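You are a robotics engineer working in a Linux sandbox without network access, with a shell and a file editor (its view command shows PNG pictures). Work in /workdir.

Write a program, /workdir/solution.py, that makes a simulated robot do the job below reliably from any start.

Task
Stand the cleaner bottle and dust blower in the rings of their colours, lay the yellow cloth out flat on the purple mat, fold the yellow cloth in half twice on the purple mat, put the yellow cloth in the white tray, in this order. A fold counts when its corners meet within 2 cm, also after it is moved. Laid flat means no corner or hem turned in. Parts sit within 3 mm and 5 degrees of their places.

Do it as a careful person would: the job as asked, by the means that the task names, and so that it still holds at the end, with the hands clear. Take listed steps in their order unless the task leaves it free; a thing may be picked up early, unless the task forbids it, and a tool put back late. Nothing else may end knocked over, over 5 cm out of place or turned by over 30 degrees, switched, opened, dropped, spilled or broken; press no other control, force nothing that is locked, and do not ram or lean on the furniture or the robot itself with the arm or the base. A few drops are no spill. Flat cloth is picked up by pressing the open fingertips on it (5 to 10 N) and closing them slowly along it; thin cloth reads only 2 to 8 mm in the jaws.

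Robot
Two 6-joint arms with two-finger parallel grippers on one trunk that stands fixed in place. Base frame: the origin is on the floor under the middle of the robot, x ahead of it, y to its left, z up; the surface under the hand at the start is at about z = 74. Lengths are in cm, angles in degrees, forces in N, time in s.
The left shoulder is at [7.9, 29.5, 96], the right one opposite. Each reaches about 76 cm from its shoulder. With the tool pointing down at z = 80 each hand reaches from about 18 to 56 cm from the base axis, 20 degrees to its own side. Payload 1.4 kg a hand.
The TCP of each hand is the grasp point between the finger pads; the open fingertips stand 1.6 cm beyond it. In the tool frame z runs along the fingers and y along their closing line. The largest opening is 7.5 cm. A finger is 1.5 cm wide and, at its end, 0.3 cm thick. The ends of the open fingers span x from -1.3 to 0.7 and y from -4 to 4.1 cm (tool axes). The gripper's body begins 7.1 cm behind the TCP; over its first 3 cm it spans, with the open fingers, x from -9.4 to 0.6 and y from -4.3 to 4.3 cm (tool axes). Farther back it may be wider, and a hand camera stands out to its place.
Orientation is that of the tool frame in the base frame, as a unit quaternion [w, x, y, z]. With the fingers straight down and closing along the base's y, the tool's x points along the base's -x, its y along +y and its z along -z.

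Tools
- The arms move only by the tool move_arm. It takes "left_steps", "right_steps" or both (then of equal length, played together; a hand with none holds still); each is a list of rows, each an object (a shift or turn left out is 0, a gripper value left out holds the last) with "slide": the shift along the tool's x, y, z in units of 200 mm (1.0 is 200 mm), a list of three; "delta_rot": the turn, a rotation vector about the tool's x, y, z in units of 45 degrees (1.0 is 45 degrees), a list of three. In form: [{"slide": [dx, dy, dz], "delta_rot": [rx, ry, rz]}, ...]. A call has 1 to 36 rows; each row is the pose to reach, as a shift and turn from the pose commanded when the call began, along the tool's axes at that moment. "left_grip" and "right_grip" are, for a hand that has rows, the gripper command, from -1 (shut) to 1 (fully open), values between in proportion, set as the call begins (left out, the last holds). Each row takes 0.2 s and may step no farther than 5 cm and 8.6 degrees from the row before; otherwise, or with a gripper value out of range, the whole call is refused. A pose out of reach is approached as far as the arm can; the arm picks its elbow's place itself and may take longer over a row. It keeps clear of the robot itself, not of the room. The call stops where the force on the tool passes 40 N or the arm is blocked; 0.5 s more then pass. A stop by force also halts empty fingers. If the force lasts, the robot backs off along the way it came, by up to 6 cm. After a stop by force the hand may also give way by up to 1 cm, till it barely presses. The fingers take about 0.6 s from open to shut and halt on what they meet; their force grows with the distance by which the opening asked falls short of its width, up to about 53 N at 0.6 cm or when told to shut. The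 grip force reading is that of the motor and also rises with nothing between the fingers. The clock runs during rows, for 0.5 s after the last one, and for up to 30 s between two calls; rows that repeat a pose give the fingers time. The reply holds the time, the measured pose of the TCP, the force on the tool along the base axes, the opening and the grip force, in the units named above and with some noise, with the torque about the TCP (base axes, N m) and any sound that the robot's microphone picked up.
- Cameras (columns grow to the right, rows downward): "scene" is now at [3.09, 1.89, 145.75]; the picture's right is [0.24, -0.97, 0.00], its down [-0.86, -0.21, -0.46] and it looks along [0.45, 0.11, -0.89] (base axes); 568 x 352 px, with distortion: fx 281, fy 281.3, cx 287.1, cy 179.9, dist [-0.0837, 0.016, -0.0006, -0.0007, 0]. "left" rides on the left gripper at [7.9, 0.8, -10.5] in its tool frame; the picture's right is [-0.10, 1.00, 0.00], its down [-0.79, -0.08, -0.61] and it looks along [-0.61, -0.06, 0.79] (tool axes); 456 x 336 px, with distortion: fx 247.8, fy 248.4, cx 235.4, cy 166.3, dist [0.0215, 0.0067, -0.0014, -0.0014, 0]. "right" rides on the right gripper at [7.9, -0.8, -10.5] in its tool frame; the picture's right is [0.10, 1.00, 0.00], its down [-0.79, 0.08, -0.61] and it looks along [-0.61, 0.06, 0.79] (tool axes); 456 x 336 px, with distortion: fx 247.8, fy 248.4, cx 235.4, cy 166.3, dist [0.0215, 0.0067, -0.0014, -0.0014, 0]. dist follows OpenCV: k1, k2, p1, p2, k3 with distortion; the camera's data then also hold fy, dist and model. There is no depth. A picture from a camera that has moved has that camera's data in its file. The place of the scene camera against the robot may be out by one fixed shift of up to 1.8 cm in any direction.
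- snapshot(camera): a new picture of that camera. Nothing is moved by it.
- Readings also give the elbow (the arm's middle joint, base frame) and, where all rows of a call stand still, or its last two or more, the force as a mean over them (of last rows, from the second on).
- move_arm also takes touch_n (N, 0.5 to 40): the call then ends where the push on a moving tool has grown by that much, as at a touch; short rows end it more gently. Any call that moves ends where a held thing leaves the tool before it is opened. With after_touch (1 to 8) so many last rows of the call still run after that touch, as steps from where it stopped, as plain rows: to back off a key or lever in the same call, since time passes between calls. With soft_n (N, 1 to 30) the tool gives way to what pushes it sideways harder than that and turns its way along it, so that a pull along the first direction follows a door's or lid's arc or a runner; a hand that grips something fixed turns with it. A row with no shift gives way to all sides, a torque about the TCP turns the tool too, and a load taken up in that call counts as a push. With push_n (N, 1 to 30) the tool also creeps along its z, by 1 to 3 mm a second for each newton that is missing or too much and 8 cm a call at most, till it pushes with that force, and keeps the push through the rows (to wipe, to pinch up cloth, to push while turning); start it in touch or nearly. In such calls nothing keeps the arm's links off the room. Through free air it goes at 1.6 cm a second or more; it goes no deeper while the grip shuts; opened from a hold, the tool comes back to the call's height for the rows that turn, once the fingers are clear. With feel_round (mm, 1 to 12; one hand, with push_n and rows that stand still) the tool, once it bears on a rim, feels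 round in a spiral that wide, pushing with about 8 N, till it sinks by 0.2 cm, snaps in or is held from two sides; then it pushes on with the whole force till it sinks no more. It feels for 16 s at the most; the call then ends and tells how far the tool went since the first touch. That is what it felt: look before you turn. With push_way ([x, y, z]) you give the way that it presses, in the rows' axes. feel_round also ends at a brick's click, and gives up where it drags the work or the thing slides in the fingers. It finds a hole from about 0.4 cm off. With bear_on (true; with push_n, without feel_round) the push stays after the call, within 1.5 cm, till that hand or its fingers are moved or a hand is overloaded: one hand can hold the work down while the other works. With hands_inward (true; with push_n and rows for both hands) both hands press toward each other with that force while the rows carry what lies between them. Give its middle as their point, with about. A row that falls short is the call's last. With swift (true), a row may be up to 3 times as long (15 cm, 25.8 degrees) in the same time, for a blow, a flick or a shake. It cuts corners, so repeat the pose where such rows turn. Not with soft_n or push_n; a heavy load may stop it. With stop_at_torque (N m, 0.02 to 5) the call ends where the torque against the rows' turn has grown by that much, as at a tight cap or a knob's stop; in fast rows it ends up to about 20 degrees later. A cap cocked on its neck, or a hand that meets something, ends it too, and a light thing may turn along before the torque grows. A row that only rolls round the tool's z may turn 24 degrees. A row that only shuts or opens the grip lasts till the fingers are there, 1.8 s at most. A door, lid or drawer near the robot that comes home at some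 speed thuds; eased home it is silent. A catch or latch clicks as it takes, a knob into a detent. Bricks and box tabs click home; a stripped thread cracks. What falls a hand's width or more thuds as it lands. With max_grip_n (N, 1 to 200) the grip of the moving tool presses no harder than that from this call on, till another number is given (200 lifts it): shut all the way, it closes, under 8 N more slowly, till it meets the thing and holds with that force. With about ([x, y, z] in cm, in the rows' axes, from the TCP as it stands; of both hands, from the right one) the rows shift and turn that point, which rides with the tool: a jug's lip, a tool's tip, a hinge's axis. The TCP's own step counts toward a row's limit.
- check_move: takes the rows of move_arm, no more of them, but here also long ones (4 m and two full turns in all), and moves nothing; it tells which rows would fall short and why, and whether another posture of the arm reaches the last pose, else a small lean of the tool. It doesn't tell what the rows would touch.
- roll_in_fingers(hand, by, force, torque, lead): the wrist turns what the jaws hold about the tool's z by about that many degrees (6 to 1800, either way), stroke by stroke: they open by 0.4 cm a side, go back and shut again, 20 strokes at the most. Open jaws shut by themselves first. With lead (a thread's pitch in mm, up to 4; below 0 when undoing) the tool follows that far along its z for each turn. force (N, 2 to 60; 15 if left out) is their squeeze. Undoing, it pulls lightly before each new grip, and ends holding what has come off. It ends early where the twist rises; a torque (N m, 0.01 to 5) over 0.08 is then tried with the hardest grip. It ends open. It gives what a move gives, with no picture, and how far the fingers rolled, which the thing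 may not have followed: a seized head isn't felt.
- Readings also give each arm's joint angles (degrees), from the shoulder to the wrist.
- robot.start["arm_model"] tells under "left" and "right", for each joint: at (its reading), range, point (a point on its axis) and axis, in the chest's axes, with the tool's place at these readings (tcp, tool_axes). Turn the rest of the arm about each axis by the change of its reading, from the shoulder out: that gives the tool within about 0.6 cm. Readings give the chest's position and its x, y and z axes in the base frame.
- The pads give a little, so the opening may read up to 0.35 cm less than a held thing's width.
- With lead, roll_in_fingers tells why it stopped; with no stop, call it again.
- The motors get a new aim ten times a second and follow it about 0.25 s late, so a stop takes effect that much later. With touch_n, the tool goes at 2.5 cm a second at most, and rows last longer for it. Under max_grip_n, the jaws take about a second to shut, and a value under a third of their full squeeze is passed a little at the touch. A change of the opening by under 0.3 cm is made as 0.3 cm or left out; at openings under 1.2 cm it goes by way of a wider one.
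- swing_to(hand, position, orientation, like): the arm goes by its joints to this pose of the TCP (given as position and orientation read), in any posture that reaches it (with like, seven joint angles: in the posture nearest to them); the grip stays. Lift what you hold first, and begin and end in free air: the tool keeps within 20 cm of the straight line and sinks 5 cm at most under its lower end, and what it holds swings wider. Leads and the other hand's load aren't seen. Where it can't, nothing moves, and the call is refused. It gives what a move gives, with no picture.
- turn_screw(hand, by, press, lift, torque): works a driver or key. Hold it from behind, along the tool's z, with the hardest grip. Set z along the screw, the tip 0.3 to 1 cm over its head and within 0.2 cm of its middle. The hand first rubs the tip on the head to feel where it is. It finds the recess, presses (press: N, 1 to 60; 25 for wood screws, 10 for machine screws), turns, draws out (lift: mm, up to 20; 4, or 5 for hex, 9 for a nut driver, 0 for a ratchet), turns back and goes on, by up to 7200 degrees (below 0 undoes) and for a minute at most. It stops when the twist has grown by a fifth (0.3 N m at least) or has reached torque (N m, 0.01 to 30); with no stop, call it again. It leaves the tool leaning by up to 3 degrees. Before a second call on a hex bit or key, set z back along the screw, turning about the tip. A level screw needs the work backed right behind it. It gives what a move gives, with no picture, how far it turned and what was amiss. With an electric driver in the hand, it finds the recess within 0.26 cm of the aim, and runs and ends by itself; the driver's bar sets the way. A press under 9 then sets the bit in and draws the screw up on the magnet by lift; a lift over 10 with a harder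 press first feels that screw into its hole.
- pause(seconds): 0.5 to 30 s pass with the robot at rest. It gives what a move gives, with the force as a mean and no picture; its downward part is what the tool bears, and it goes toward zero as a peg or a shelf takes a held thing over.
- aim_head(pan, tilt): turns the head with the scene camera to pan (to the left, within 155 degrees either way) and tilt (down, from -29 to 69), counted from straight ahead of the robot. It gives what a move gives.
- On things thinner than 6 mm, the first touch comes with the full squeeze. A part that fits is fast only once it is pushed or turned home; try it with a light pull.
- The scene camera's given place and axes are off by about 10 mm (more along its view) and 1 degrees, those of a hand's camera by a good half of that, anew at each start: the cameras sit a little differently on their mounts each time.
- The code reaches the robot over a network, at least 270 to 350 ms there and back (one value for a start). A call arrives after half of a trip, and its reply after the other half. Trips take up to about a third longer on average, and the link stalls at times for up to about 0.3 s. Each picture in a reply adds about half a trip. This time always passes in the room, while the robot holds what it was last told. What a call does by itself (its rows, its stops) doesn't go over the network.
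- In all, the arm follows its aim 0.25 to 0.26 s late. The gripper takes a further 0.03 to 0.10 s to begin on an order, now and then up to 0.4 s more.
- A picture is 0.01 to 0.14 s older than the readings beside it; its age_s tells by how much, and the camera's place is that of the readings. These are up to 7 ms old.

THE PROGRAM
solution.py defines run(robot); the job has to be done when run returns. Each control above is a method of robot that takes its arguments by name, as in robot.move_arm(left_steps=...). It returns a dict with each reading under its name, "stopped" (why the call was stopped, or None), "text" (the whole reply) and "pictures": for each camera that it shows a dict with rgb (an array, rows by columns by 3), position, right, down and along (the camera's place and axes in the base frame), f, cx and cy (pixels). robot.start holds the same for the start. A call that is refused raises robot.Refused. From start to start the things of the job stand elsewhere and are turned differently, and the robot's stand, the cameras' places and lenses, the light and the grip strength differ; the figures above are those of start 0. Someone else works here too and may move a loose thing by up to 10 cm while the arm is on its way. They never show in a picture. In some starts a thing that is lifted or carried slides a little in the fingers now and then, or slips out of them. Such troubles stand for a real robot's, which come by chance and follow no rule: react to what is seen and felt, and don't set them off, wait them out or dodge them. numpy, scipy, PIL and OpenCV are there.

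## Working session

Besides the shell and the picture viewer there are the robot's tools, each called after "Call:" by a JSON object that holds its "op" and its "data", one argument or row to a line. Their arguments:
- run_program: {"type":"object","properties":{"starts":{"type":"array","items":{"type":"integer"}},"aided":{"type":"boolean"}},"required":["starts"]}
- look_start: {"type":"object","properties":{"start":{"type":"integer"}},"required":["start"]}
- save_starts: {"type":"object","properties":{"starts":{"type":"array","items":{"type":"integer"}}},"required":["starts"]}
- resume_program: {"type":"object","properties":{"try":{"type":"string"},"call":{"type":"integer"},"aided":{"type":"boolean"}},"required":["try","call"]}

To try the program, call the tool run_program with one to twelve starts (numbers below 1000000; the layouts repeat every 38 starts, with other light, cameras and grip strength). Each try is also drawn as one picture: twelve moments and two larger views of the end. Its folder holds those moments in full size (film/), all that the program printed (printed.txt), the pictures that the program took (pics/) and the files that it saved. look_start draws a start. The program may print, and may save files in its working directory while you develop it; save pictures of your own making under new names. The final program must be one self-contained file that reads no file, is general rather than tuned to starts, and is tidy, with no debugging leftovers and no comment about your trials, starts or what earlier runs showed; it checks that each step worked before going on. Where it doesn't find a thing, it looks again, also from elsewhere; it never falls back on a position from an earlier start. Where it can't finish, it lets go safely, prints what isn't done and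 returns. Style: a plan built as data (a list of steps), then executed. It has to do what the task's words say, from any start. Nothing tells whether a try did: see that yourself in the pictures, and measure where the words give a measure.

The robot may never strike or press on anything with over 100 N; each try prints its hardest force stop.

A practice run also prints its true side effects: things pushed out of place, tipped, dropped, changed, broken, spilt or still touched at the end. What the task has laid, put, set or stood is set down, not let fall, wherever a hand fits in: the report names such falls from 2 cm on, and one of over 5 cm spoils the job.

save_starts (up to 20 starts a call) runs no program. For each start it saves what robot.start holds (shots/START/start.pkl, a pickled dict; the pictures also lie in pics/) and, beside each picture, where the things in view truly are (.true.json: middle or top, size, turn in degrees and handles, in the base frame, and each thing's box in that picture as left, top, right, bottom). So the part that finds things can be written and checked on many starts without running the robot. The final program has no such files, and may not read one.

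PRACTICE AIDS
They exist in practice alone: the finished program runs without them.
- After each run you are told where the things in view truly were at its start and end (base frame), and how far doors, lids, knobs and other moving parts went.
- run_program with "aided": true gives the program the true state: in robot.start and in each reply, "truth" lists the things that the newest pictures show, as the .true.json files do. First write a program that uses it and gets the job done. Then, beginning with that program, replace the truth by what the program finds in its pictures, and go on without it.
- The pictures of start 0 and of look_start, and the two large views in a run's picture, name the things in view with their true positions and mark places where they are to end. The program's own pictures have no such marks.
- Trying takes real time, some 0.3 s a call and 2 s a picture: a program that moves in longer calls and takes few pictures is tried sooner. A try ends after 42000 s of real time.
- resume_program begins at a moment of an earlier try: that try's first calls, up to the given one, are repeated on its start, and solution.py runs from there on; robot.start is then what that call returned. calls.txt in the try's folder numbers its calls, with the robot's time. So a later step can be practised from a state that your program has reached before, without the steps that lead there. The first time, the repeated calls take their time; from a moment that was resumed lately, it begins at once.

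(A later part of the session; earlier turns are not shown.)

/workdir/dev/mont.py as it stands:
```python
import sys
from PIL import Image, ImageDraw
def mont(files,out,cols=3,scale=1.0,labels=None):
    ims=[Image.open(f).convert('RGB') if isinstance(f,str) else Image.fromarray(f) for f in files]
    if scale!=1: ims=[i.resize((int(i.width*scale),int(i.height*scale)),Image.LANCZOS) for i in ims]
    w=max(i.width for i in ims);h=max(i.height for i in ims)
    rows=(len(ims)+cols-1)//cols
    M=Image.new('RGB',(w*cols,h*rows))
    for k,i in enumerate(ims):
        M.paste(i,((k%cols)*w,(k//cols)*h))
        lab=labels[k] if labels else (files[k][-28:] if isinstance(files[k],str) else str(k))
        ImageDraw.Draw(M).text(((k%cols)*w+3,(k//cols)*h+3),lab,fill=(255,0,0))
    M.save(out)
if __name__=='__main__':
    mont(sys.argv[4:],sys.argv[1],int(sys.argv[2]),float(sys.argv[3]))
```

View /workdir/view/a.png

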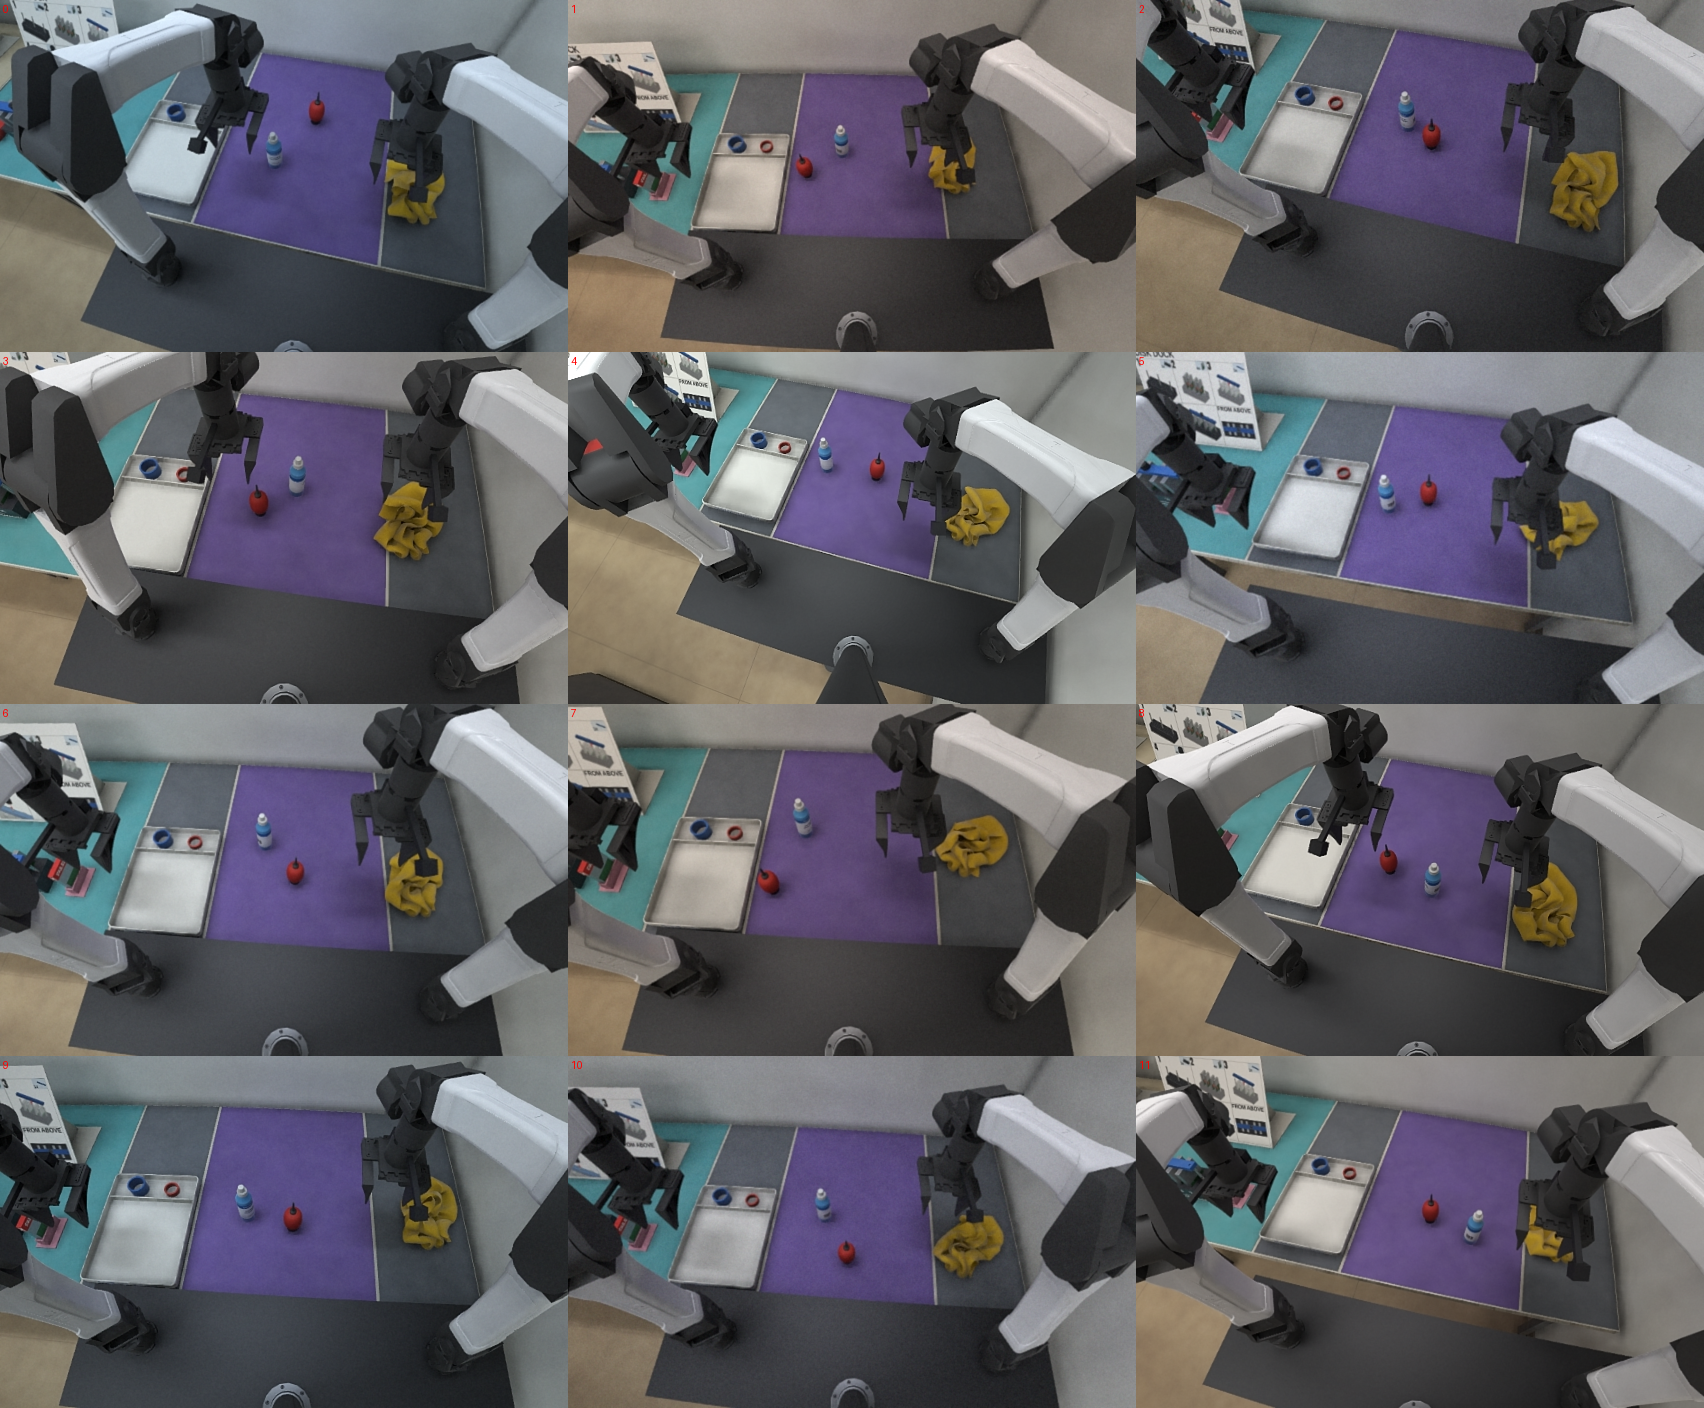

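View /workdir/view/b.png

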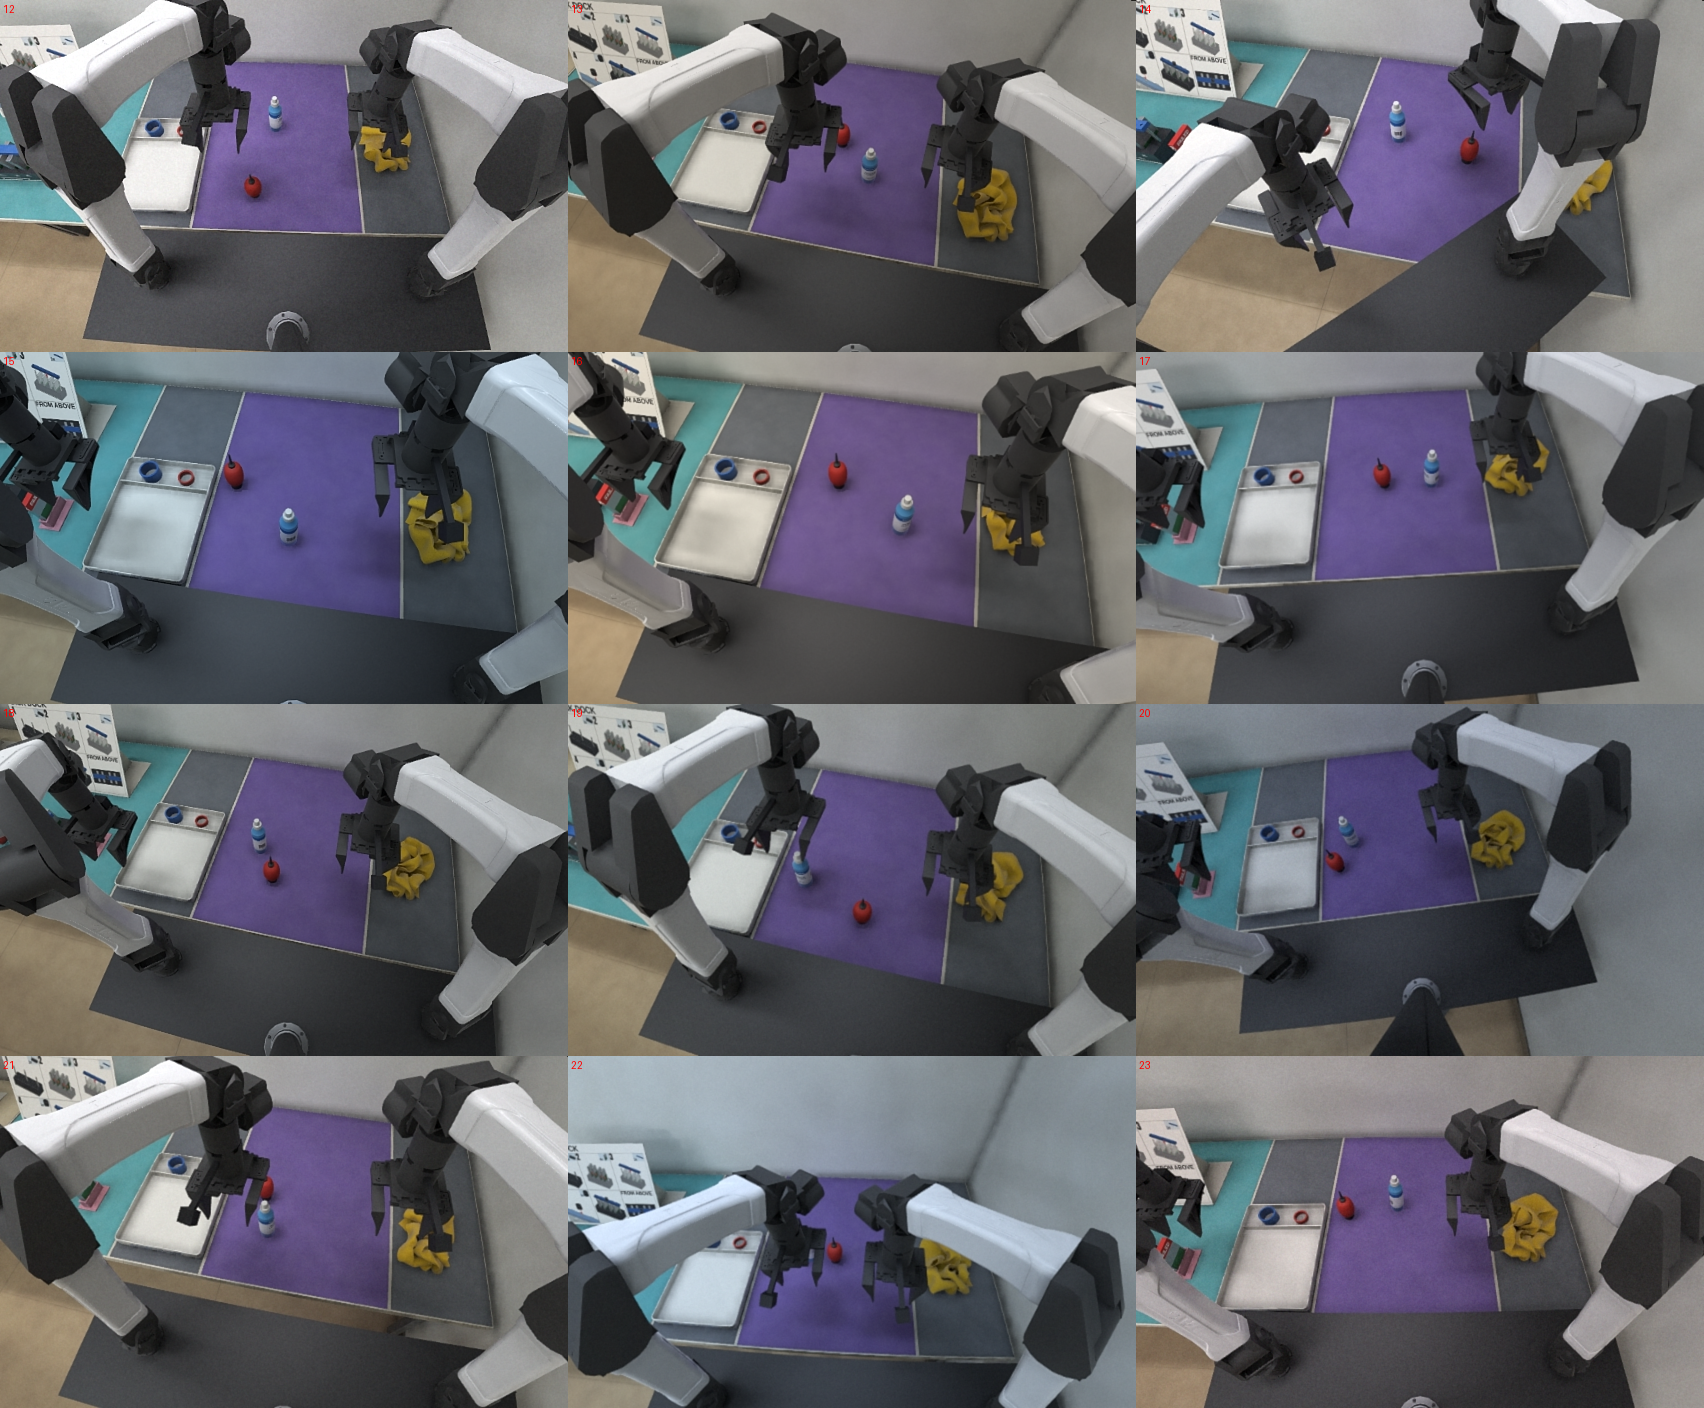

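Call:
{"op": "save_starts", "data": {
  "starts": [24,25,26,27,28,29,30,31,32,33,34,35,36,37,52,90]
}}

```text
shots/24: start.pkl, pics/000_scene.true.json, pics/000_right.true.json, pics/000_left.true.json
shots/25: start.pkl, pics/000_scene.true.json, pics/000_right.true.json, pics/000_left.true.json
shots/26: start.pkl, pics/000_scene.true.json, pics/000_right.true.json, pics/000_left.true.json
shots/27: start.pkl, pics/000_scene.true.json, pics/000_right.true.json, pics/000_left.true.json
shots/28: start.pkl, pics/000_scene.true.json, pics/000_right.true.json, pics/000_left.true.json
shots/29: start.pkl, pics/000_scene.true.json, pics/000_right.true.json, pics/000_left.true.json
shots/30: start.pkl, pics/000_scene.true.json, pics/000_right.true.json, pics/000_left.true.json
shots/31: start.pkl, pics/000_scene.true.json, pics/000_right.true.json, pics/000_left.true.json
shots/32: start.pkl, pics/000_scene.true.json, pics/000_right.true.json, pics/000_left.true.json
shots/33: start.pkl, pics/000_scene.true.json, pics/000_right.true.json, pics/000_left.true.json
shots/34: start.pkl, pics/000_scene.true.json, pics/000_right.true.json, pics/000_left.true.json
shots/35: start.pkl, pics/000_scene.true.json, pics/000_right.true.json, pics/000_left.true.json
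shots/36: start.pkl, pics/000_scene.true.json, pics/000_right.true.json, pics/000_left.true.json
shots/37: start.pkl, pics/000_scene.true.json, pics/000_right.true.json, pics/000_left.true.json
shots/52: start.pkl, pics/000_scene.true.json, pics/000_right.true.json, pics/000_left.true.json
shots/90: start.pkl, pics/000_scene.true.json, pics/000_right.true.json, pics/000_left.true.json
```

```bash
cd /workdir; python3 - <<'EOF'
import sys,pickle,json
sys.path.insert(0,'dev')
from mont import mont
S=list(range(24,38))+[52,90]
ims=[pickle.load(open(f'shots/{s}/start.pkl','rb'))['pictures']['scene']['rgb'] for s in S]
mont(ims,'view/a.png',4,scale=0.8,labels=[str(i) for i in S])
for s in S:
    d=pickle.load(open(f'shots/{s}/start.pkl','rb'))
    print('==',s,d['left_position'],d['right_position'],d['head pan, tilt'], d['chest position'])
    seen={}
    for c in ['scene','left','right']:
        for t in json.load(open(f'shots/{s}/pics/000_{c}.true.json'))['things']:
            t.pop('box',None)
            seen[(t['name'],'top' in t)]=t
    for t in seen.values():
        if 'disk' in t['name'] or 'bar' in t['name']: continue
        print('  ',t['name'],t.get('centre',t.get('top')),t.get('size'),t.get('yaw'),t.get('lies_open',''),t.get('top_z',''))
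EOF
```

```text
== 24 [35.27, 17.74, 95.96] [31.31, -11.85, 98.63] [2.1, 68.8] [0.01, 0.0, 95.99]
   blue screen cleaner bottle [41.9, 11.4, 81.2] [4.1, 4.1, 14.4] 163.0  
   red dust blower [31.1, 8.0, 80.4] [4.9, 4.8, 12.8] -89.0  
   yellow cloth [48.5, -33.1, 75.9] None None 0.24 80.7
   purple mat [49.6, 3.6, 74.0] [49.2, 69.2] -90.0  
   white tray [31.8, 41.9, 74.4] [24.8, 24.4] -90.0  
   white tray [35.6, 41.9, 75.8] [25.6, 33.0, 3.6] -90.0  
== 25 [35.65, 17.22, 95.91] [30.61, -13.37, 95.98] [11.8, 64.9] [-0.0, -0.0, 96.02]
   blue screen cleaner bottle [54.1, 12.4, 81.2] [4.1, 4.1, 14.4] -143.0  
   red dust blower [45.7, 4.3, 80.4] [4.9, 4.8, 12.8] 113.0  
   yellow cloth [46.8, -34.9, 75.9] None None 0.26 80.3
   white tray [31.8, 41.9, 74.4] [24.8, 24.4] -90.0  
   white tray [35.6, 41.9, 75.8] [25.6, 33.0, 3.6] -90.0  
== 26 [35.19, 17.89, 95.95] [35.36, -17.87, 95.92] [-1.3, 67.6] [0.01, 0.02, 96.01]
   blue screen cleaner bottle [41.1, 13.7, 81.2] [4.1, 4.1, 14.4] 32.0  
   red dust blower [36.0, 1.8, 80.4] [4.9, 4.8, 12.8] 76.0  
   yellow cloth [40.5, -34.7, 76.0] None None 0.25 82.1
   purple mat [49.6, 3.6, 74.0] [49.2, 69.2] -90.0  
   white tray [31.8, 41.9, 74.4] [24.8, 24.4] -90.0  
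   white tray [35.6, 41.9, 75.8] [25.6, 33.0, 3.6] -90.0  
== 27 [28.57, 41.88, 95.61] [32.34, -22.68, 98.69] [-4.7, 61.2] [-0.01, 0.02, 95.99]
   blue screen cleaner bottle [44.3, -2.3, 81.2] [4.1, 4.1, 14.4] 140.0  
   red dust blower [59.8, -0.9, 80.4] [4.9, 4.8, 12.8] 164.0  
   yellow cloth [48.4, -41.1, 75.7] None None 0.27 79.8
   purple mat [54.6, -6.4, 74.0] [49.2, 69.2] -90.0  
   white tray [36.8, 31.9, 74.4] [24.8, 24.4] -90.0  
   white tray [40.6, 31.9, 75.8] [25.6, 33.0, 3.6] -90.0  
== 28 [26.09, 45.82, 101.23] [31.23, -11.69, 96.15] [3.7, 62.8] [-0.01, 0.01, 96.0]
   blue screen cleaner bottle [35.1, 5.8, 81.2] [4.1, 4.1, 14.4] 109.0  
   red dust blower [46.9, 4.6, 80.4] [4.9, 4.8, 12.8] 139.0  
   yellow cloth [46.6, -24.6, 76.0] None None 0.26 80.6
   purple mat [54.6, 8.6, 74.0] [49.2, 69.2] -90.0  
   white tray [41.2, 28.9, 74.4] [24.8, 24.4] -94.0  
   white tray [45.0, 28.7, 75.8] [25.6, 33.0, 3.6] -94.0  
== 29 [30.9, 12.67, 95.97] [33.88, -20.2, 95.97] [3.1, 66.4] [-0.01, 0.0, 95.99]
   blue screen cleaner bottle [32.9, 4.7, 81.2] [4.1, 4.1, 14.4] -147.0  
   red dust blower [34.7, 12.7, 80.4] [4.9, 4.8, 12.8] 177.0  
   yellow cloth [46.1, -38.2, 76.1] None None 0.22 81.2
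   purple mat [49.6, -1.4, 74.0] [49.2, 69.2] -90.0  
   white tray [31.8, 36.9, 74.4] [24.8, 24.4] -90.0  
   white tray [35.6, 36.9, 75.8] [25.6, 33.0, 3.6] -90.0  
== 30 [28.87, 41.41, 97.84] [28.2, -17.91, 101.56] [1.0, 62.3] [-0.0, 0.01, 96.0]
   blue screen cleaner bottle [55.0, -0.1, 81.2] [4.1, 4.1, 14.4] -155.0  
   red dust blower [35.8, -9.2, 80.4] [4.9, 4.8, 12.8] -31.0  
   yellow cloth [49.3, -45.5, 75.9] None None 0.25 80.2
   purple mat [54.6, -6.4, 74.0] [49.2, 69.2] -90.0  
   white tray [36.8, 31.9, 74.4] [24.8, 24.4] -90.0  
   white tray [40.6, 31.9, 75.8] [25.6, 33.0, 3.6] -90.0  
== 31 [26.64, 5.81, 95.96] [34.57, -19.15, 95.97] [1.6, 66.1] [0.0, -0.01, 96.01]
   blue screen cleaner bottle [29.3, 14.3, 81.2] [4.1, 4.1, 14.4] 52.0  
   red dust blower [46.0, -9.2, 80.4] [4.9, 4.8, 12.8] -175.0  
   yellow cloth [39.2, -39.1, 75.9] None None 0.24 80.3
   purple mat [49.6, -1.4, 74.0] [49.2, 69.2] -90.0  
   white tray [31.8, 36.9, 74.4] [24.8, 24.4] -90.0  
   white tray [35.6, 36.9, 75.8] [25.6, 33.0, 3.6] -90.0  
== 32 [23.22, 49.08, 98.32] [26.84, -5.29, 97.97] [12.6, 64.7] [0.0, 0.0, 95.99]
   blue screen cleaner bottle [41.9, 12.4, 81.2] [4.1, 4.1, 14.4] -11.0  
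   red dust blower [50.7, 27.4, 80.4] [4.9, 4.8, 12.8] 75.0  
   yellow cloth [44.9, -28.9, 75.7] None None 0.25 79.9
   purple mat [49.6, 8.6, 74.0] [49.2, 69.2] -90.0  
   white tray [31.8, 46.9, 74.4] [24.8, 24.4] -90.0  
   white tray [35.6, 46.9, 75.8] [25.6, 33.0, 3.6] -90.0  
== 33 [29.71, 15.6, 100.44] [32.1, -9.47, 95.91] [2.7, 58.2] [0.0, -0.0, 96.01]
   blue screen cleaner bottle [54.7, 12.6, 81.2] [4.1, 4.1, 14.4] -10.0  
   red dust blower [58.0, 0.6, 80.4] [4.9, 4.8, 12.8] -56.0  
   yellow cloth [38.0, -28.6, 75.8] None None 0.24 80.0
   purple mat [54.6, 8.6, 74.0] [49.2, 69.2] -90.0  
   white tray [36.8, 46.9, 74.4] [24.8, 24.4] -90.0  
   white tray [40.6, 46.9, 75.8] [25.6, 33.0, 3.6] -90.0  
== 34 [27.67, 43.76, 95.87] [32.97, -21.78, 95.95] [2.4, 63.3] [-0.0, -0.0, 96.02]
   blue screen cleaner bottle [40.5, 5.3, 81.2] [4.1, 4.1, 14.4] 10.0  
   red dust blower [51.0, -4.6, 80.4] [4.9, 4.8, 12.8] -152.0  
   yellow cloth [43.6, -36.0, 75.8] None None 0.27 80.0
   purple mat [54.6, -1.4, 74.0] [49.2, 69.2] -90.0  
   white tray [36.8, 36.9, 74.4] [24.8, 24.4] -90.0  
   white tray [40.6, 36.9, 75.8] [25.6, 33.0, 3.6] -90.0  
== 35 [34.6, 19.03, 95.96] [30.75, -13.32, 101.46] [6.0, 62.5] [-0.01, -0.02, 95.99]
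   blue screen cleaner bottle [52.4, 9.3, 81.2] [4.1, 4.1, 14.4] -15.0  
   red dust blower [35.1, 18.1, 80.4] [4.9, 4.8, 12.8] -107.0  
   yellow cloth [39.3, -31.7, 75.9] None None 0.25 81.1
   purple mat [54.6, 3.6, 74.0] [49.2, 69.2] -90.0  
   white tray [36.8, 41.9, 74.4] [24.8, 24.4] -90.0  
   white tray [40.6, 41.9, 75.8] [25.6, 33.0, 3.6] -90.0  
== 36 [25.29, 47.52, 96.11] [30.53, -13.51, 95.96] [10.6, 64.8] [0.0, -0.0, 95.99]
   blue screen cleaner bottle [29.0, 14.8, 81.2] [4.1, 4.1, 14.4] -113.0  
   red dust blower [52.7, 18.8, 80.4] [4.9, 4.8, 12.8] 74.0  
   yellow cloth [48.3, -34.0, 75.9] None None 0.24 80.9
   purple mat [49.6, 3.6, 74.0] [49.2, 69.2] -90.0  
   white tray [31.8, 41.9, 74.4] [24.8, 24.4] -90.0  
   white tray [35.6, 41.9, 75.8] [25.6, 33.0, 3.6] -90.0  
== 37 [24.19, 48.88, 98.17] [26.93, -5.16, 99.58] [11.7, 62.0] [0.01, -0.0, 95.99]
   blue screen cleaner bottle [42.9, 22.1, 81.2] [4.1, 4.1, 14.4] -81.0  
   red dust blower [43.2, 4.7, 80.4] [4.9, 4.8, 12.8] -9.0  
   yellow cloth [46.4, -30.4, 75.8] None None 0.29 80.8
   purple mat [54.6, 8.6, 74.0] [49.2, 69.2] -90.0  
   white tray [36.8, 46.9, 74.4] [24.8, 24.4] -90.0  
   white tray [40.6, 46.9, 75.8] [25.6, 33.0, 3.6] -90.0  
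== 52 [26.91, -5.18, 95.97] [31.56, -37.38, 102.86] [-35.9, 60.1] [-0.0, -0.01, 95.99]
   blue screen cleaner bottle [52.4, -32.3, 81.2] [4.1, 4.1, 14.4] 106.0  
   red dust blower [35.1, -43.9, 80.4] [4.9, 4.8, 12.8] 132.0  
   yellow cloth [13.0, -64.9, 75.8] None None 0.27 81.3
   purple mat [44.7, -39.6, 74.0] [49.2, 69.2] -135.0  
   white tray [59.1, 0.1, 74.4] [24.8, 24.4] -135.0  
   white tray [61.9, -2.6, 75.8] [25.6, 33.0, 3.6] -135.0  
== 90 [27.14, -3.81, 95.95] [15.65, -54.77, 95.9] [-37.3, 54.1] [0.01, -0.0, 96.02]
   blue screen cleaner bottle [52.4, -32.3, 81.2] [4.1, 4.1, 14.4] 106.0  
   red dust blower [35.1, -43.9, 80.4] [4.9, 4.8, 12.8] 132.0  
   yellow cloth [13.0, -64.9, 75.8] None None 0.27 81.3
   purple mat [44.7, -39.6, 74.0] [49.2, 69.2] -135.0  
   white tray [59.1, 0.1, 74.4] [24.8, 24.4] -135.0  
   white tray [61.9, -2.6, 75.8] [25.6, 33.0, 3.6] -135.0  
```

View /workdir/view/a.png

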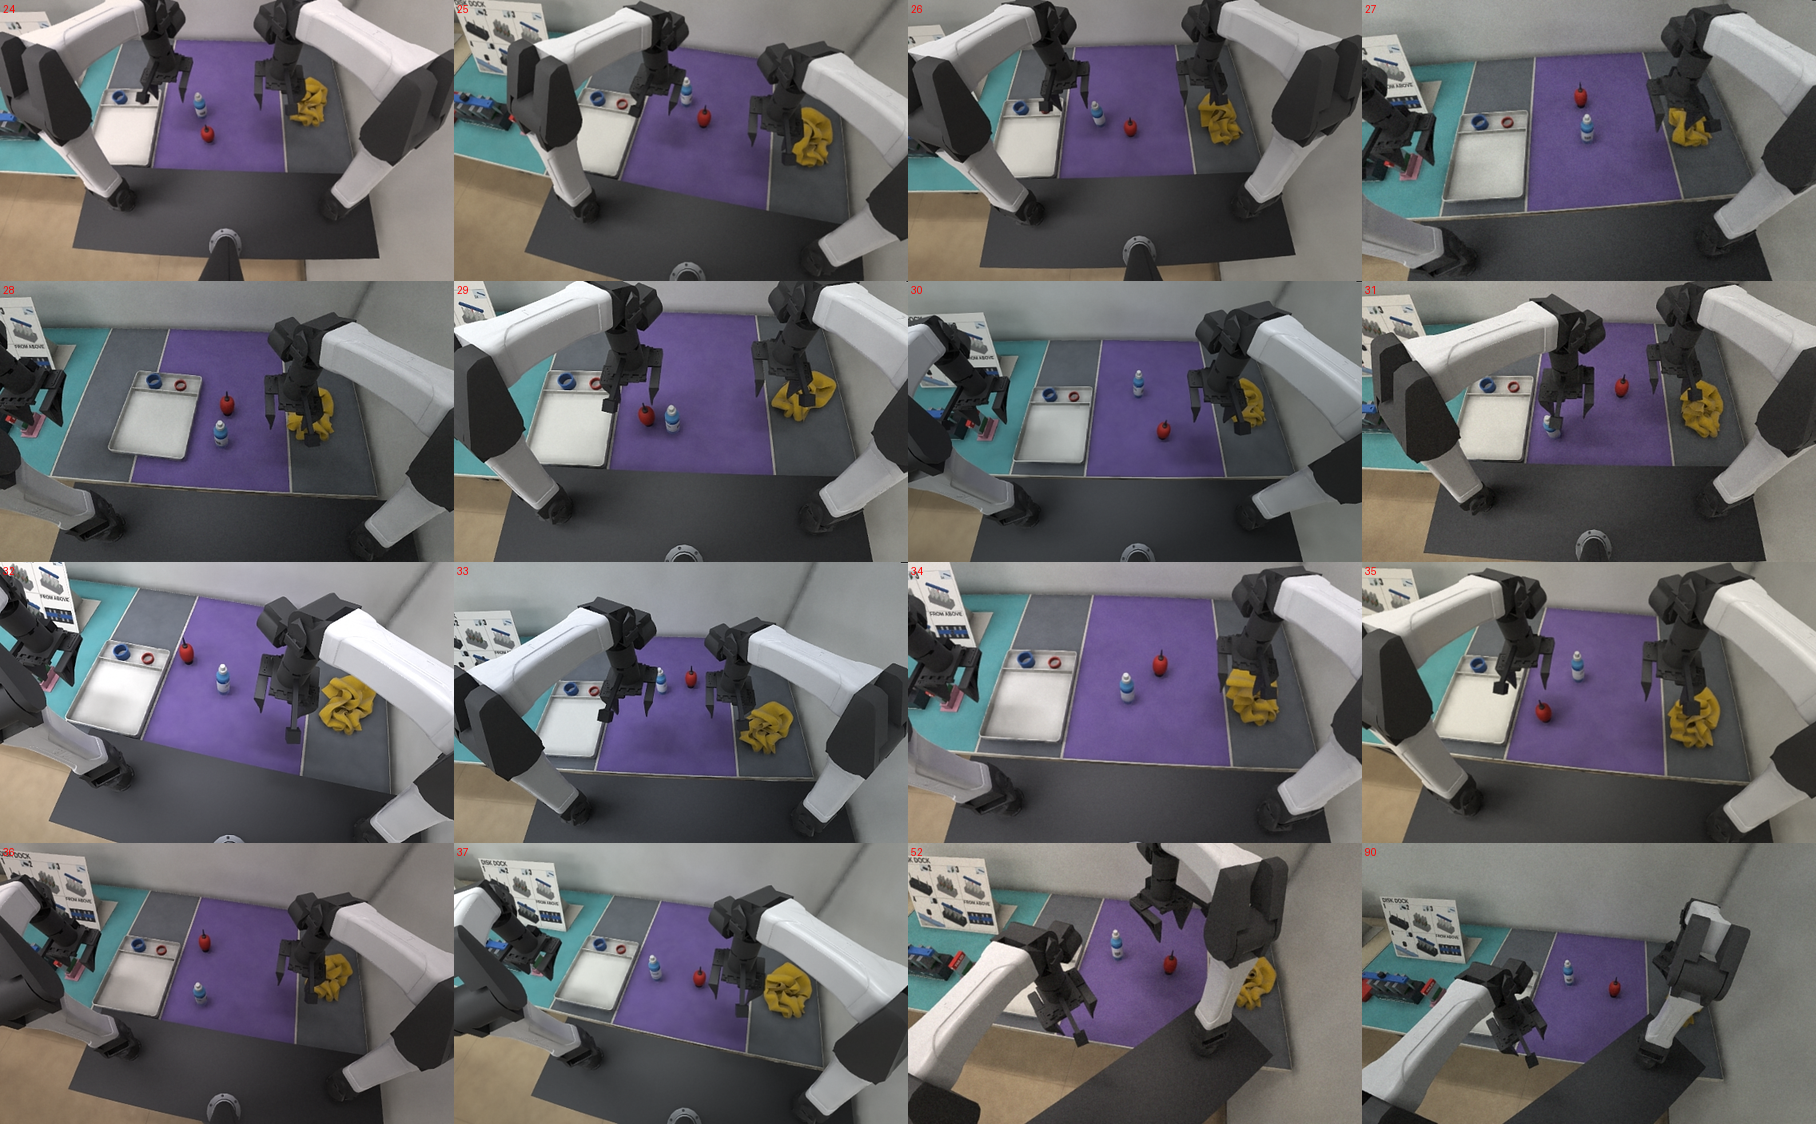

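Call:
{"op": "run_program", "data": {
  "starts": [0],
  "aided": true
}}

```text
start 0: the program ran to its end; ended at 47 s after 29 calls; force stops 0; side effects: none; picture: runs/005_start0/film.png
truly, at the start (base frame, cm): blue screen cleaner bottle middle [42.9, 16.1, 81.2], turned -69.0 degrees; red dust blower middle [60.9, 7.5, 80.4], turned 2.0 degrees; yellow cloth middle [43.9, -23.8, 75.8], its own corners [[37.6, -19.3, 74.1], [36.0, -30.8, 74.1], [51.3, -24.1, 74.1], [43.5, -15.6, 74.5]], 25% lying open; purple mat top [54.6, 8.6, 74.0], turned -90.0 degrees; white tray top [36.8, 46.9, 74.4], turned -90.0 degrees; white tray middle [40.6, 46.9, 75.8], turned -90.0 degrees
truly, at the end (base frame, cm): blue screen cleaner bottle middle [42.9, 16.1, 81.2], turned -69.0 degrees; red dust blower middle [60.9, 7.5, 80.4], turned 2.0 degrees; yellow cloth middle [43.9, -23.8, 75.8], its own corners [[37.6, -19.3, 74.1], [36.0, -30.8, 74.1], [51.3, -24.1, 74.1], [43.5, -15.6, 74.5]], 25% lying open; purple mat top [54.6, 8.6, 74.0], turned -90.0 degrees; white tray top [36.8, 46.9, 74.4], turned -90.0 degrees; white tray middle [40.6, 46.9, 75.8], turned -90.0 degrees; red-taped hard disk middle [37.6, 74.8, 79.6], turned -90.0 degrees; disk holder middle [37.6, 74.8, 75.6], turned -90.0 degrees
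=4.3 right p=[34.15 -4.05 75.69] off=[ 0.31  0.79 -0.27] rot=[ 1.9 -0.3 -0.5] F=[-1.0, 0.7, 8.0] gap=0.0 gf=40.7 q=[37.7, 45.1, 0.0, 95.0, 38.5, 88.0, 38.1]
t: 44.7
left_position: [30.26, 39.87, 99.89]
left_orientation: [0.0, -0.003, 1.0, -0.004]
left_ft_force: [-0.3, -0.5, -0.4]
left_mean force: [-0.04, -0.24, -0.17]
left_ft_torque: [-0.02, -0.02, -0.01]
left_finger_gap: 7.5
left_finger_force: 0.0
left_joint angles: [-19.3, 7.0, 0.0, 92.8, 80.3, 89.6, -18.9]
left_elbow: [10.92, 31.71, 122.2]
right_position: [34.15, -4.05, 75.69]
right_orientation: [-0.002, 0.003, 1.0, 0.022]
right_ft_force: [-1.0, 0.7, 8.0]
right_mean force: [-0.82, 0.56, 8.12]
right_ft_torque: [0.01, -0.06, 0.01]
right_finger_gap: 0.0
right_finger_force: 40.7
right_joint angles: [37.7, 45.1, 0.0, 95.0, 38.5, 88.0, 38.1]
right_elbow: [22.41, -17.3, 114.6]
right joints allow a turn about the tool's z of: [80.0, -160.0]
chest position: [0.0, 0.0, 96.01]
chest axes: [[1.0, 0.0, 0.0001], [0.0, 1.0, -0.0001], [-0.0001, 0.0001, 1.0]]
head pan, tilt: [13.8, 62.4]
up         t=46.4 dt=0.8 right p=[33.93 -4.84 80.05] off=[ 0.09  0.   -0.91] rot=[-0.3 -0.1 -0.2] F=[-0.1, -0.5, -1.4] gap=0.0 gf=40.2 q=[37.7, 40.0, 0.0, 92.6, 47.6, 89.5, 37.8]
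{'stopped': None, 'text': 'right hand would fall short: row 1 (row 1: joint 4 at its end (1 is at the shoulder); short by 45.7 cm and 0.0 degrees; no clear posture reaches the last pose from here)', 'right hand would fall short': 'row 1 (row 1: joint 4 at its end (1 is at the shoulder); short by 45.7 cm and 0.0 degrees; no clear posture reaches the last pose from here)', 'truth': [{'name': 'blue screen cleaner bottle', 'centre': [42.9, 16.1, 81.2], 'size': [4.1, 4.1, 14.4], 'yaw': -69.0, 'tilt': 0, 'foot_top_z': [74.0, 88.4]}, {'name': 'red dust blower', 'centre': [60.9, 7.5, 80.4], 'size': [4.9, 4.8, 12.8], 'yaw': 2.0, 'tilt': 0, 'foot_top_z': [74.0, 86.8]}, {'name': 'yellow cloth', 'centre': [43.9, -23.8, 75.8], 'corners': [[55.1, -19.7, 74.4], [34.5, -16.9, 75.7], [33.5, -28.1, 74.9], [51.8, -31.2, 75.5]], 'top_z': 79.9, 'own_corners': [[37.6, -19.3, 74.1], [36.0, -30.8, 74.1], [51.3, -24.1, 74.1], [43.5, -15.6, 74.5]], 'lies_open': 0.25}, {'name': 'purple mat', 'top': [54.6, 8.6, 74.0], 'size': [49.2, 69.2], 'yaw': -90.0}, {'name': 'white tray', 'top': [36.8, 46.9, 74.4], 'size': [24.8, 24.4], 'yaw': -90.0}, {'name': 'white tray', 'centre': [40.6, 46.9, 75.8], 'size': [25.6, 33.0, 3.6], 'yaw': -90.0, 'tilt': 0, 'foot_top_z': [74.0, 77.6]}], 'pictures': {}}
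```

```bash
cd /workdir; ls runs/005_start0 runs/005_start0/pics; cat runs/005_start0/calls.txt | cut -c1-200 | head -40; sed -n 1,200p runs/005_start0/printed.txt | cut -c1-330 | grep -v "^left_\|^chest\|^head\|elbow"
```

```text
runs/005_start0:
calls.txt
film
film.png
log.pkl
pics
printed.txt
solution.py

runs/005_start0/pics:
000_left.json
000_left.png
000_right.json
000_right.png
000_scene.json
000_scene.png
002_scene.json
002_scene.png
003_left.json
003_left.png
004_right.json
004_right.png
006_left.json
006_left.png
007_right.json
007_right.png
010_left.json
010_left.png
012_left.json
012_left.png
013_scene.json
013_scene.png
015_left.json
015_left.png
020_right.json
020_right.png
023_right.json
023_right.png
028_right.json
028_right.png
031_right.json
031_right.png
033_right.json
033_right.png
1 2.3 s move_arm
2 2.6 s snapshot
3 3.1 s snapshot
4 3.6 s snapshot
5 6.2 s move_arm
6 6.5 s snapshot
7 7.0 s snapshot
8 8.8 s move_arm
9 9.1 s snapshot
10 13.3 s move_arm
11 13.7 s snapshot
12 14.2 s snapshot
13 18.7 s move_arm
14 19.0 s snapshot
15 23.6 s move_arm
16 26.9 s move_arm
17 28.2 s pause
18 28.5 s snapshot
19 31.2 s move_arm
20 31.5 s snapshot
21 33.5 s move_arm
22 35.7 s move_arm
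23 37.1 s move_arm
24 37.5 s snapshot
25 44.7 s move_arm
26 45.0 s snapshot
27 46.4 s move_arm
28 46.7 s snapshot
29 47.2 s check_move
['Refused', 'start']
[{'name': 'blue screen cleaner bottle', 'centre': [42.9, 16.1, 81.2], 'size': [4.1, 4.1, 14.4], 'yaw': -69.0, 'tilt': 0, 'foot_top_z': [74.0, 88.4]}, {'name': 'red dust blower', 'centre': [60.9, 7.5, 80.4], 'size': [4.9, 4.8, 12.8], 'yaw': 2.0, 'tilt': 0, 'foot_top_z': [74.0, 86.8]}, {'name': 'yellow cloth', 'centre': [43.9, -23
t: 2.3
right_position: [34.0, -25.0, 92.32]
right_orientation: [-0.001, 0.004, 1.0, 0.0]
right_ft_force: [-0.1, 0.7, 1.3]
right_ft_torque: [-0.01, 0.0, -0.03]
right_finger_gap: 7.5
right_finger_force: 0.1
right_joint angles: [8.7, 13.5, 0.0, 102.4, 64.1, 90.0, 9.1]
left joints allow a turn about the tool's z of: [90.0, -150.0]
right joints allow a turn about the tool's z of: [110.0, -130.0]
           t=2.3 dt=1.2 left p=[30.16 45.2  99.77] off=[ 0.16  0.2  -0.23] rot=[0.3 0.1 0.2] F=[-1.8, -1.4, -1.8] gap=7.5 gf=0.0 q=[-27.9, 11.2, 0.0, 88.2, 80.4, 90.3, -27.7]
           t=2.3 dt=1.2 right p=[ 34.   -25.    92.32] off=[0.   0.   0.32] rot=[-0.   0.1 -0.5] F=[-0.1, 0.7, 1.3] gap=7.5 gf=0.1 q=[8.7, 13.5, 0.0, 102.4, 64.1, 90.0, 9.1]
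scene 0.6193642616271973 ['stopped', 'text', 'taken', 'truth', 'pictures']
left 0.5555143356323242 ['stopped', 'text', 'taken', 'truth', 'pictures']
right 0.505152702331543 ['stopped', 'text', 'taken', 'truth', 'pictures']
taken
           t=6.2 dt=1.3 left p=[48.02 47.29 90.  ] off=[0.02 0.29 0.  ] rot=[ 0.3 -0.1 -0.3] F=[-5.5, -1.9, -0.9] gap=7.5 gf=0.0 q=[-20.3, 59.0, 0.0, 34.7, 86.2, 90.2, -20.6]
           t=6.2 dt=1.3 right p=[ 41.87 -24.01  84.05] off=[-0.13 -0.01  0.05] rot=[-0.   0.2 -0.5] F=[-2.8, 0.2, 0.7] gap=7.5 gf=0.1 q=[8.4, 35.6, 0.0, 90.0, 54.6, 90.0, 8.8]
           t=8.8 dt=0.9 left p=[48.89 47.07 81.8 ] off=[-0.11  0.07 -0.2 ] rot=[-0.   0.3  0.1] F=[3.4, 0.7, -1.4] gap=7.5 gf=0.1 q=[-23.1, 37.5, 0.0, 93.2, 26.4, 80.6, -21.1]
           t=13.3 dt=2.0 left p=[37.98 21.95 83.18] off=[-0.02 -0.05  0.18] rot=[ 0.3 -0.1 -0.3] F=[-0.8, 0.3, 1.4] gap=7.5 gf=0.1 q=[4.4, 4.7, 0.0, 145.7, -7.4, 62.7, -31.6]
           t=18.7 dt=2.4 left p=[55.21 12.03 83.05] off=[0.21 0.03 0.05] rot=[ 0.1  0.1 -0.2] F=[-0.6, 0.4, 1.2] gap=7.5 gf=0.1 q=[18.4, 38.7, 0.0, 94.1, 7.9, 82.4, -9.0]
           t=26.9 dt=1.7 right p=[33.9  -4.93 79.23] off=[-0.1   0.07  0.23] rot=[0.3 0.1 0.1] F=[0.0, 0.4, 1.6] gap=7.5 gf=0.0 q=[37.7, 40.5, 0.0, 93.9, 45.6, 89.7, 37.6]
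pause      t=28.2 dt=0.6 right p=[33.88 -4.94 79.23] off=[-0.12  0.06  0.23] rot=[0.3 0.2 0.1] F=[-0.3, -0.3, 1.1] gap=7.5 gf=0.2 q=[37.7, 40.5, 0.0, 93.9, 45.6, 89.7, 37.6]
STOPPED stopped in row 9 (right hand): the force on the tool changed by as much as was asked; the commanded pose now lies on the row's line, as far along as the tool got
touch      t=31.2 dt=1.3 right p=[33.84 -4.84 75.96] off=[0. 0. 0.] rot=[0. 0. 0.] F=[-0.4, -0.2, 1.6] gap=7.5 gf=0.0 q=[37.7, 44.6, 0.0, 95.2, 40.2, 89.4, 37.7]
t: 31.2
right_position: [33.84, -4.84, 75.96]
right_orientation: [-0.005, -0.001, 1.0, 0.005]
right_ft_force: [-0.4, -0.2, 1.6]
right_ft_torque: [0.07, -0.01, -0.01]
right_finger_gap: 7.5
right_finger_force: 0.0
right_joint angles: [37.7, 44.6, 0.0, 95.2, 40.2, 89.4, 37.7]
right joints allow a turn about the tool's z of: [80.0, -160.0]
stopped in row 9 (right hand): the force on the tool changed by as much as was asked; the commanded pose now lies on the row's line, as far along as the tool got
still      t=33.5 dt=1.0 right p=[33.88 -4.89 75.98] off=[ 0.04 -0.05  0.02] rot=[-0.  -0.1 -0.1] F=[1.1, 0.6, 0.2] gap=7.5 gf=0.1 q=[37.6, 44.6, 0.0, 95.2, 40.3, 89.4, 37.6]
push       t=35.7 dt=1.2 right p=[33.85 -4.85 75.82] off=[ 0.01 -0.01 -0.14] rot=[-0.   0.  -0.1] F=[-1.5, -1.0, 9.1] gap=7.49 gf=0.0 q=[37.6, 44.8, 0.0, 95.2, 40.0, 89.2, 37.6]
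t: 35.7
right_position: [33.85, -4.85, 75.82]
right_orientation: [-0.005, 0.0, 1.0, 0.005]
right_ft_force: [-1.5, -1.0, 9.1]
right_mean force: [-1.14, -1.58, 7.67]
right_ft_torque: [0.27, -0.1, -0.03]
right_finger_gap: 7.49
right_finger_force: 0.0
right_joint angles: [37.6, 44.8, 0.0, 95.2, 40.0, 89.2, 37.6]
right joints allow a turn about the tool's z of: [80.0, -160.0]
still      t=37.1 dt=0.7 right p=[33.85 -4.85 75.82] off=[ 0.01 -0.01 -0.14] rot=[-0.   0.  -0.1] F=[-0.6, -2.2, 8.6] gap=7.49 gf=0.0 q=[37.6, 44.8, 0.0, 95.2, 40.1, 89.1, 37.6]
push+shut  t=44.7 dt=4.3 right p=[34.15 -4.05 75.69] off=[ 0.31  0.79 -0.27] rot=[ 1.9 -0.3 -0.5] F=[-1.0, 0.7, 8.0] gap=0.0 gf=40.7 q=[37.7, 45.1, 0.0, 95.0, 38.5, 88.0, 38.1]
t: 44.7
right_position: [34.15, -4.05, 75.69]
right_orientation: [-0.002, 0.003, 1.0, 0.022]
right_ft_force: [-1.0, 0.7, 8.0]
right_mean force: [-0.82, 0.56, 8.12]
right_ft_torque: [0.01, -0.06, 0.01]
right_finger_gap: 0.0
right_finger_force: 40.7
right_joint angles: [37.7, 45.1, 0.0, 95.0, 38.5, 88.0, 38.1]
right joints allow a turn about the tool's z of: [80.0, -160.0]
up         t=46.4 dt=0.8 right p=[33.93 -4.84 80.05] off=[ 0.09  0.   -0.91] rot=[-0.3 -0.1 -0.2] F=[-0.1, -0.5, -1.4] gap=0.0 gf=40.2 q=[37.7, 40.0, 0.0, 92.6, 47.6, 89.5, 37.8]
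{'stopped': None, 'text': 'right hand would fall short: row 1 (row 1: joint 4 at its end (1 is at the shoulder); short by 45.7 cm and 0.0 degrees; no clear posture reaches the last pose from here)', 'right hand would fall short': 'row 1 (row 1: joint 4 at its end (1 is at the shoulder); short by 45.7 cm and 0.0 degrees; no clear
```

```bash
cd /workdir; P=runs/005_start0/pics; python3 dev/mont.py view/a.png 3 1.3 $P/003_left.png $P/004_right.png $P/006_left.png $P/007_right.png $P/010_left.png $P/012_left.png $P/015_left.png $P/023_right.png $P/033_right.png
```

```text
(no output)
```

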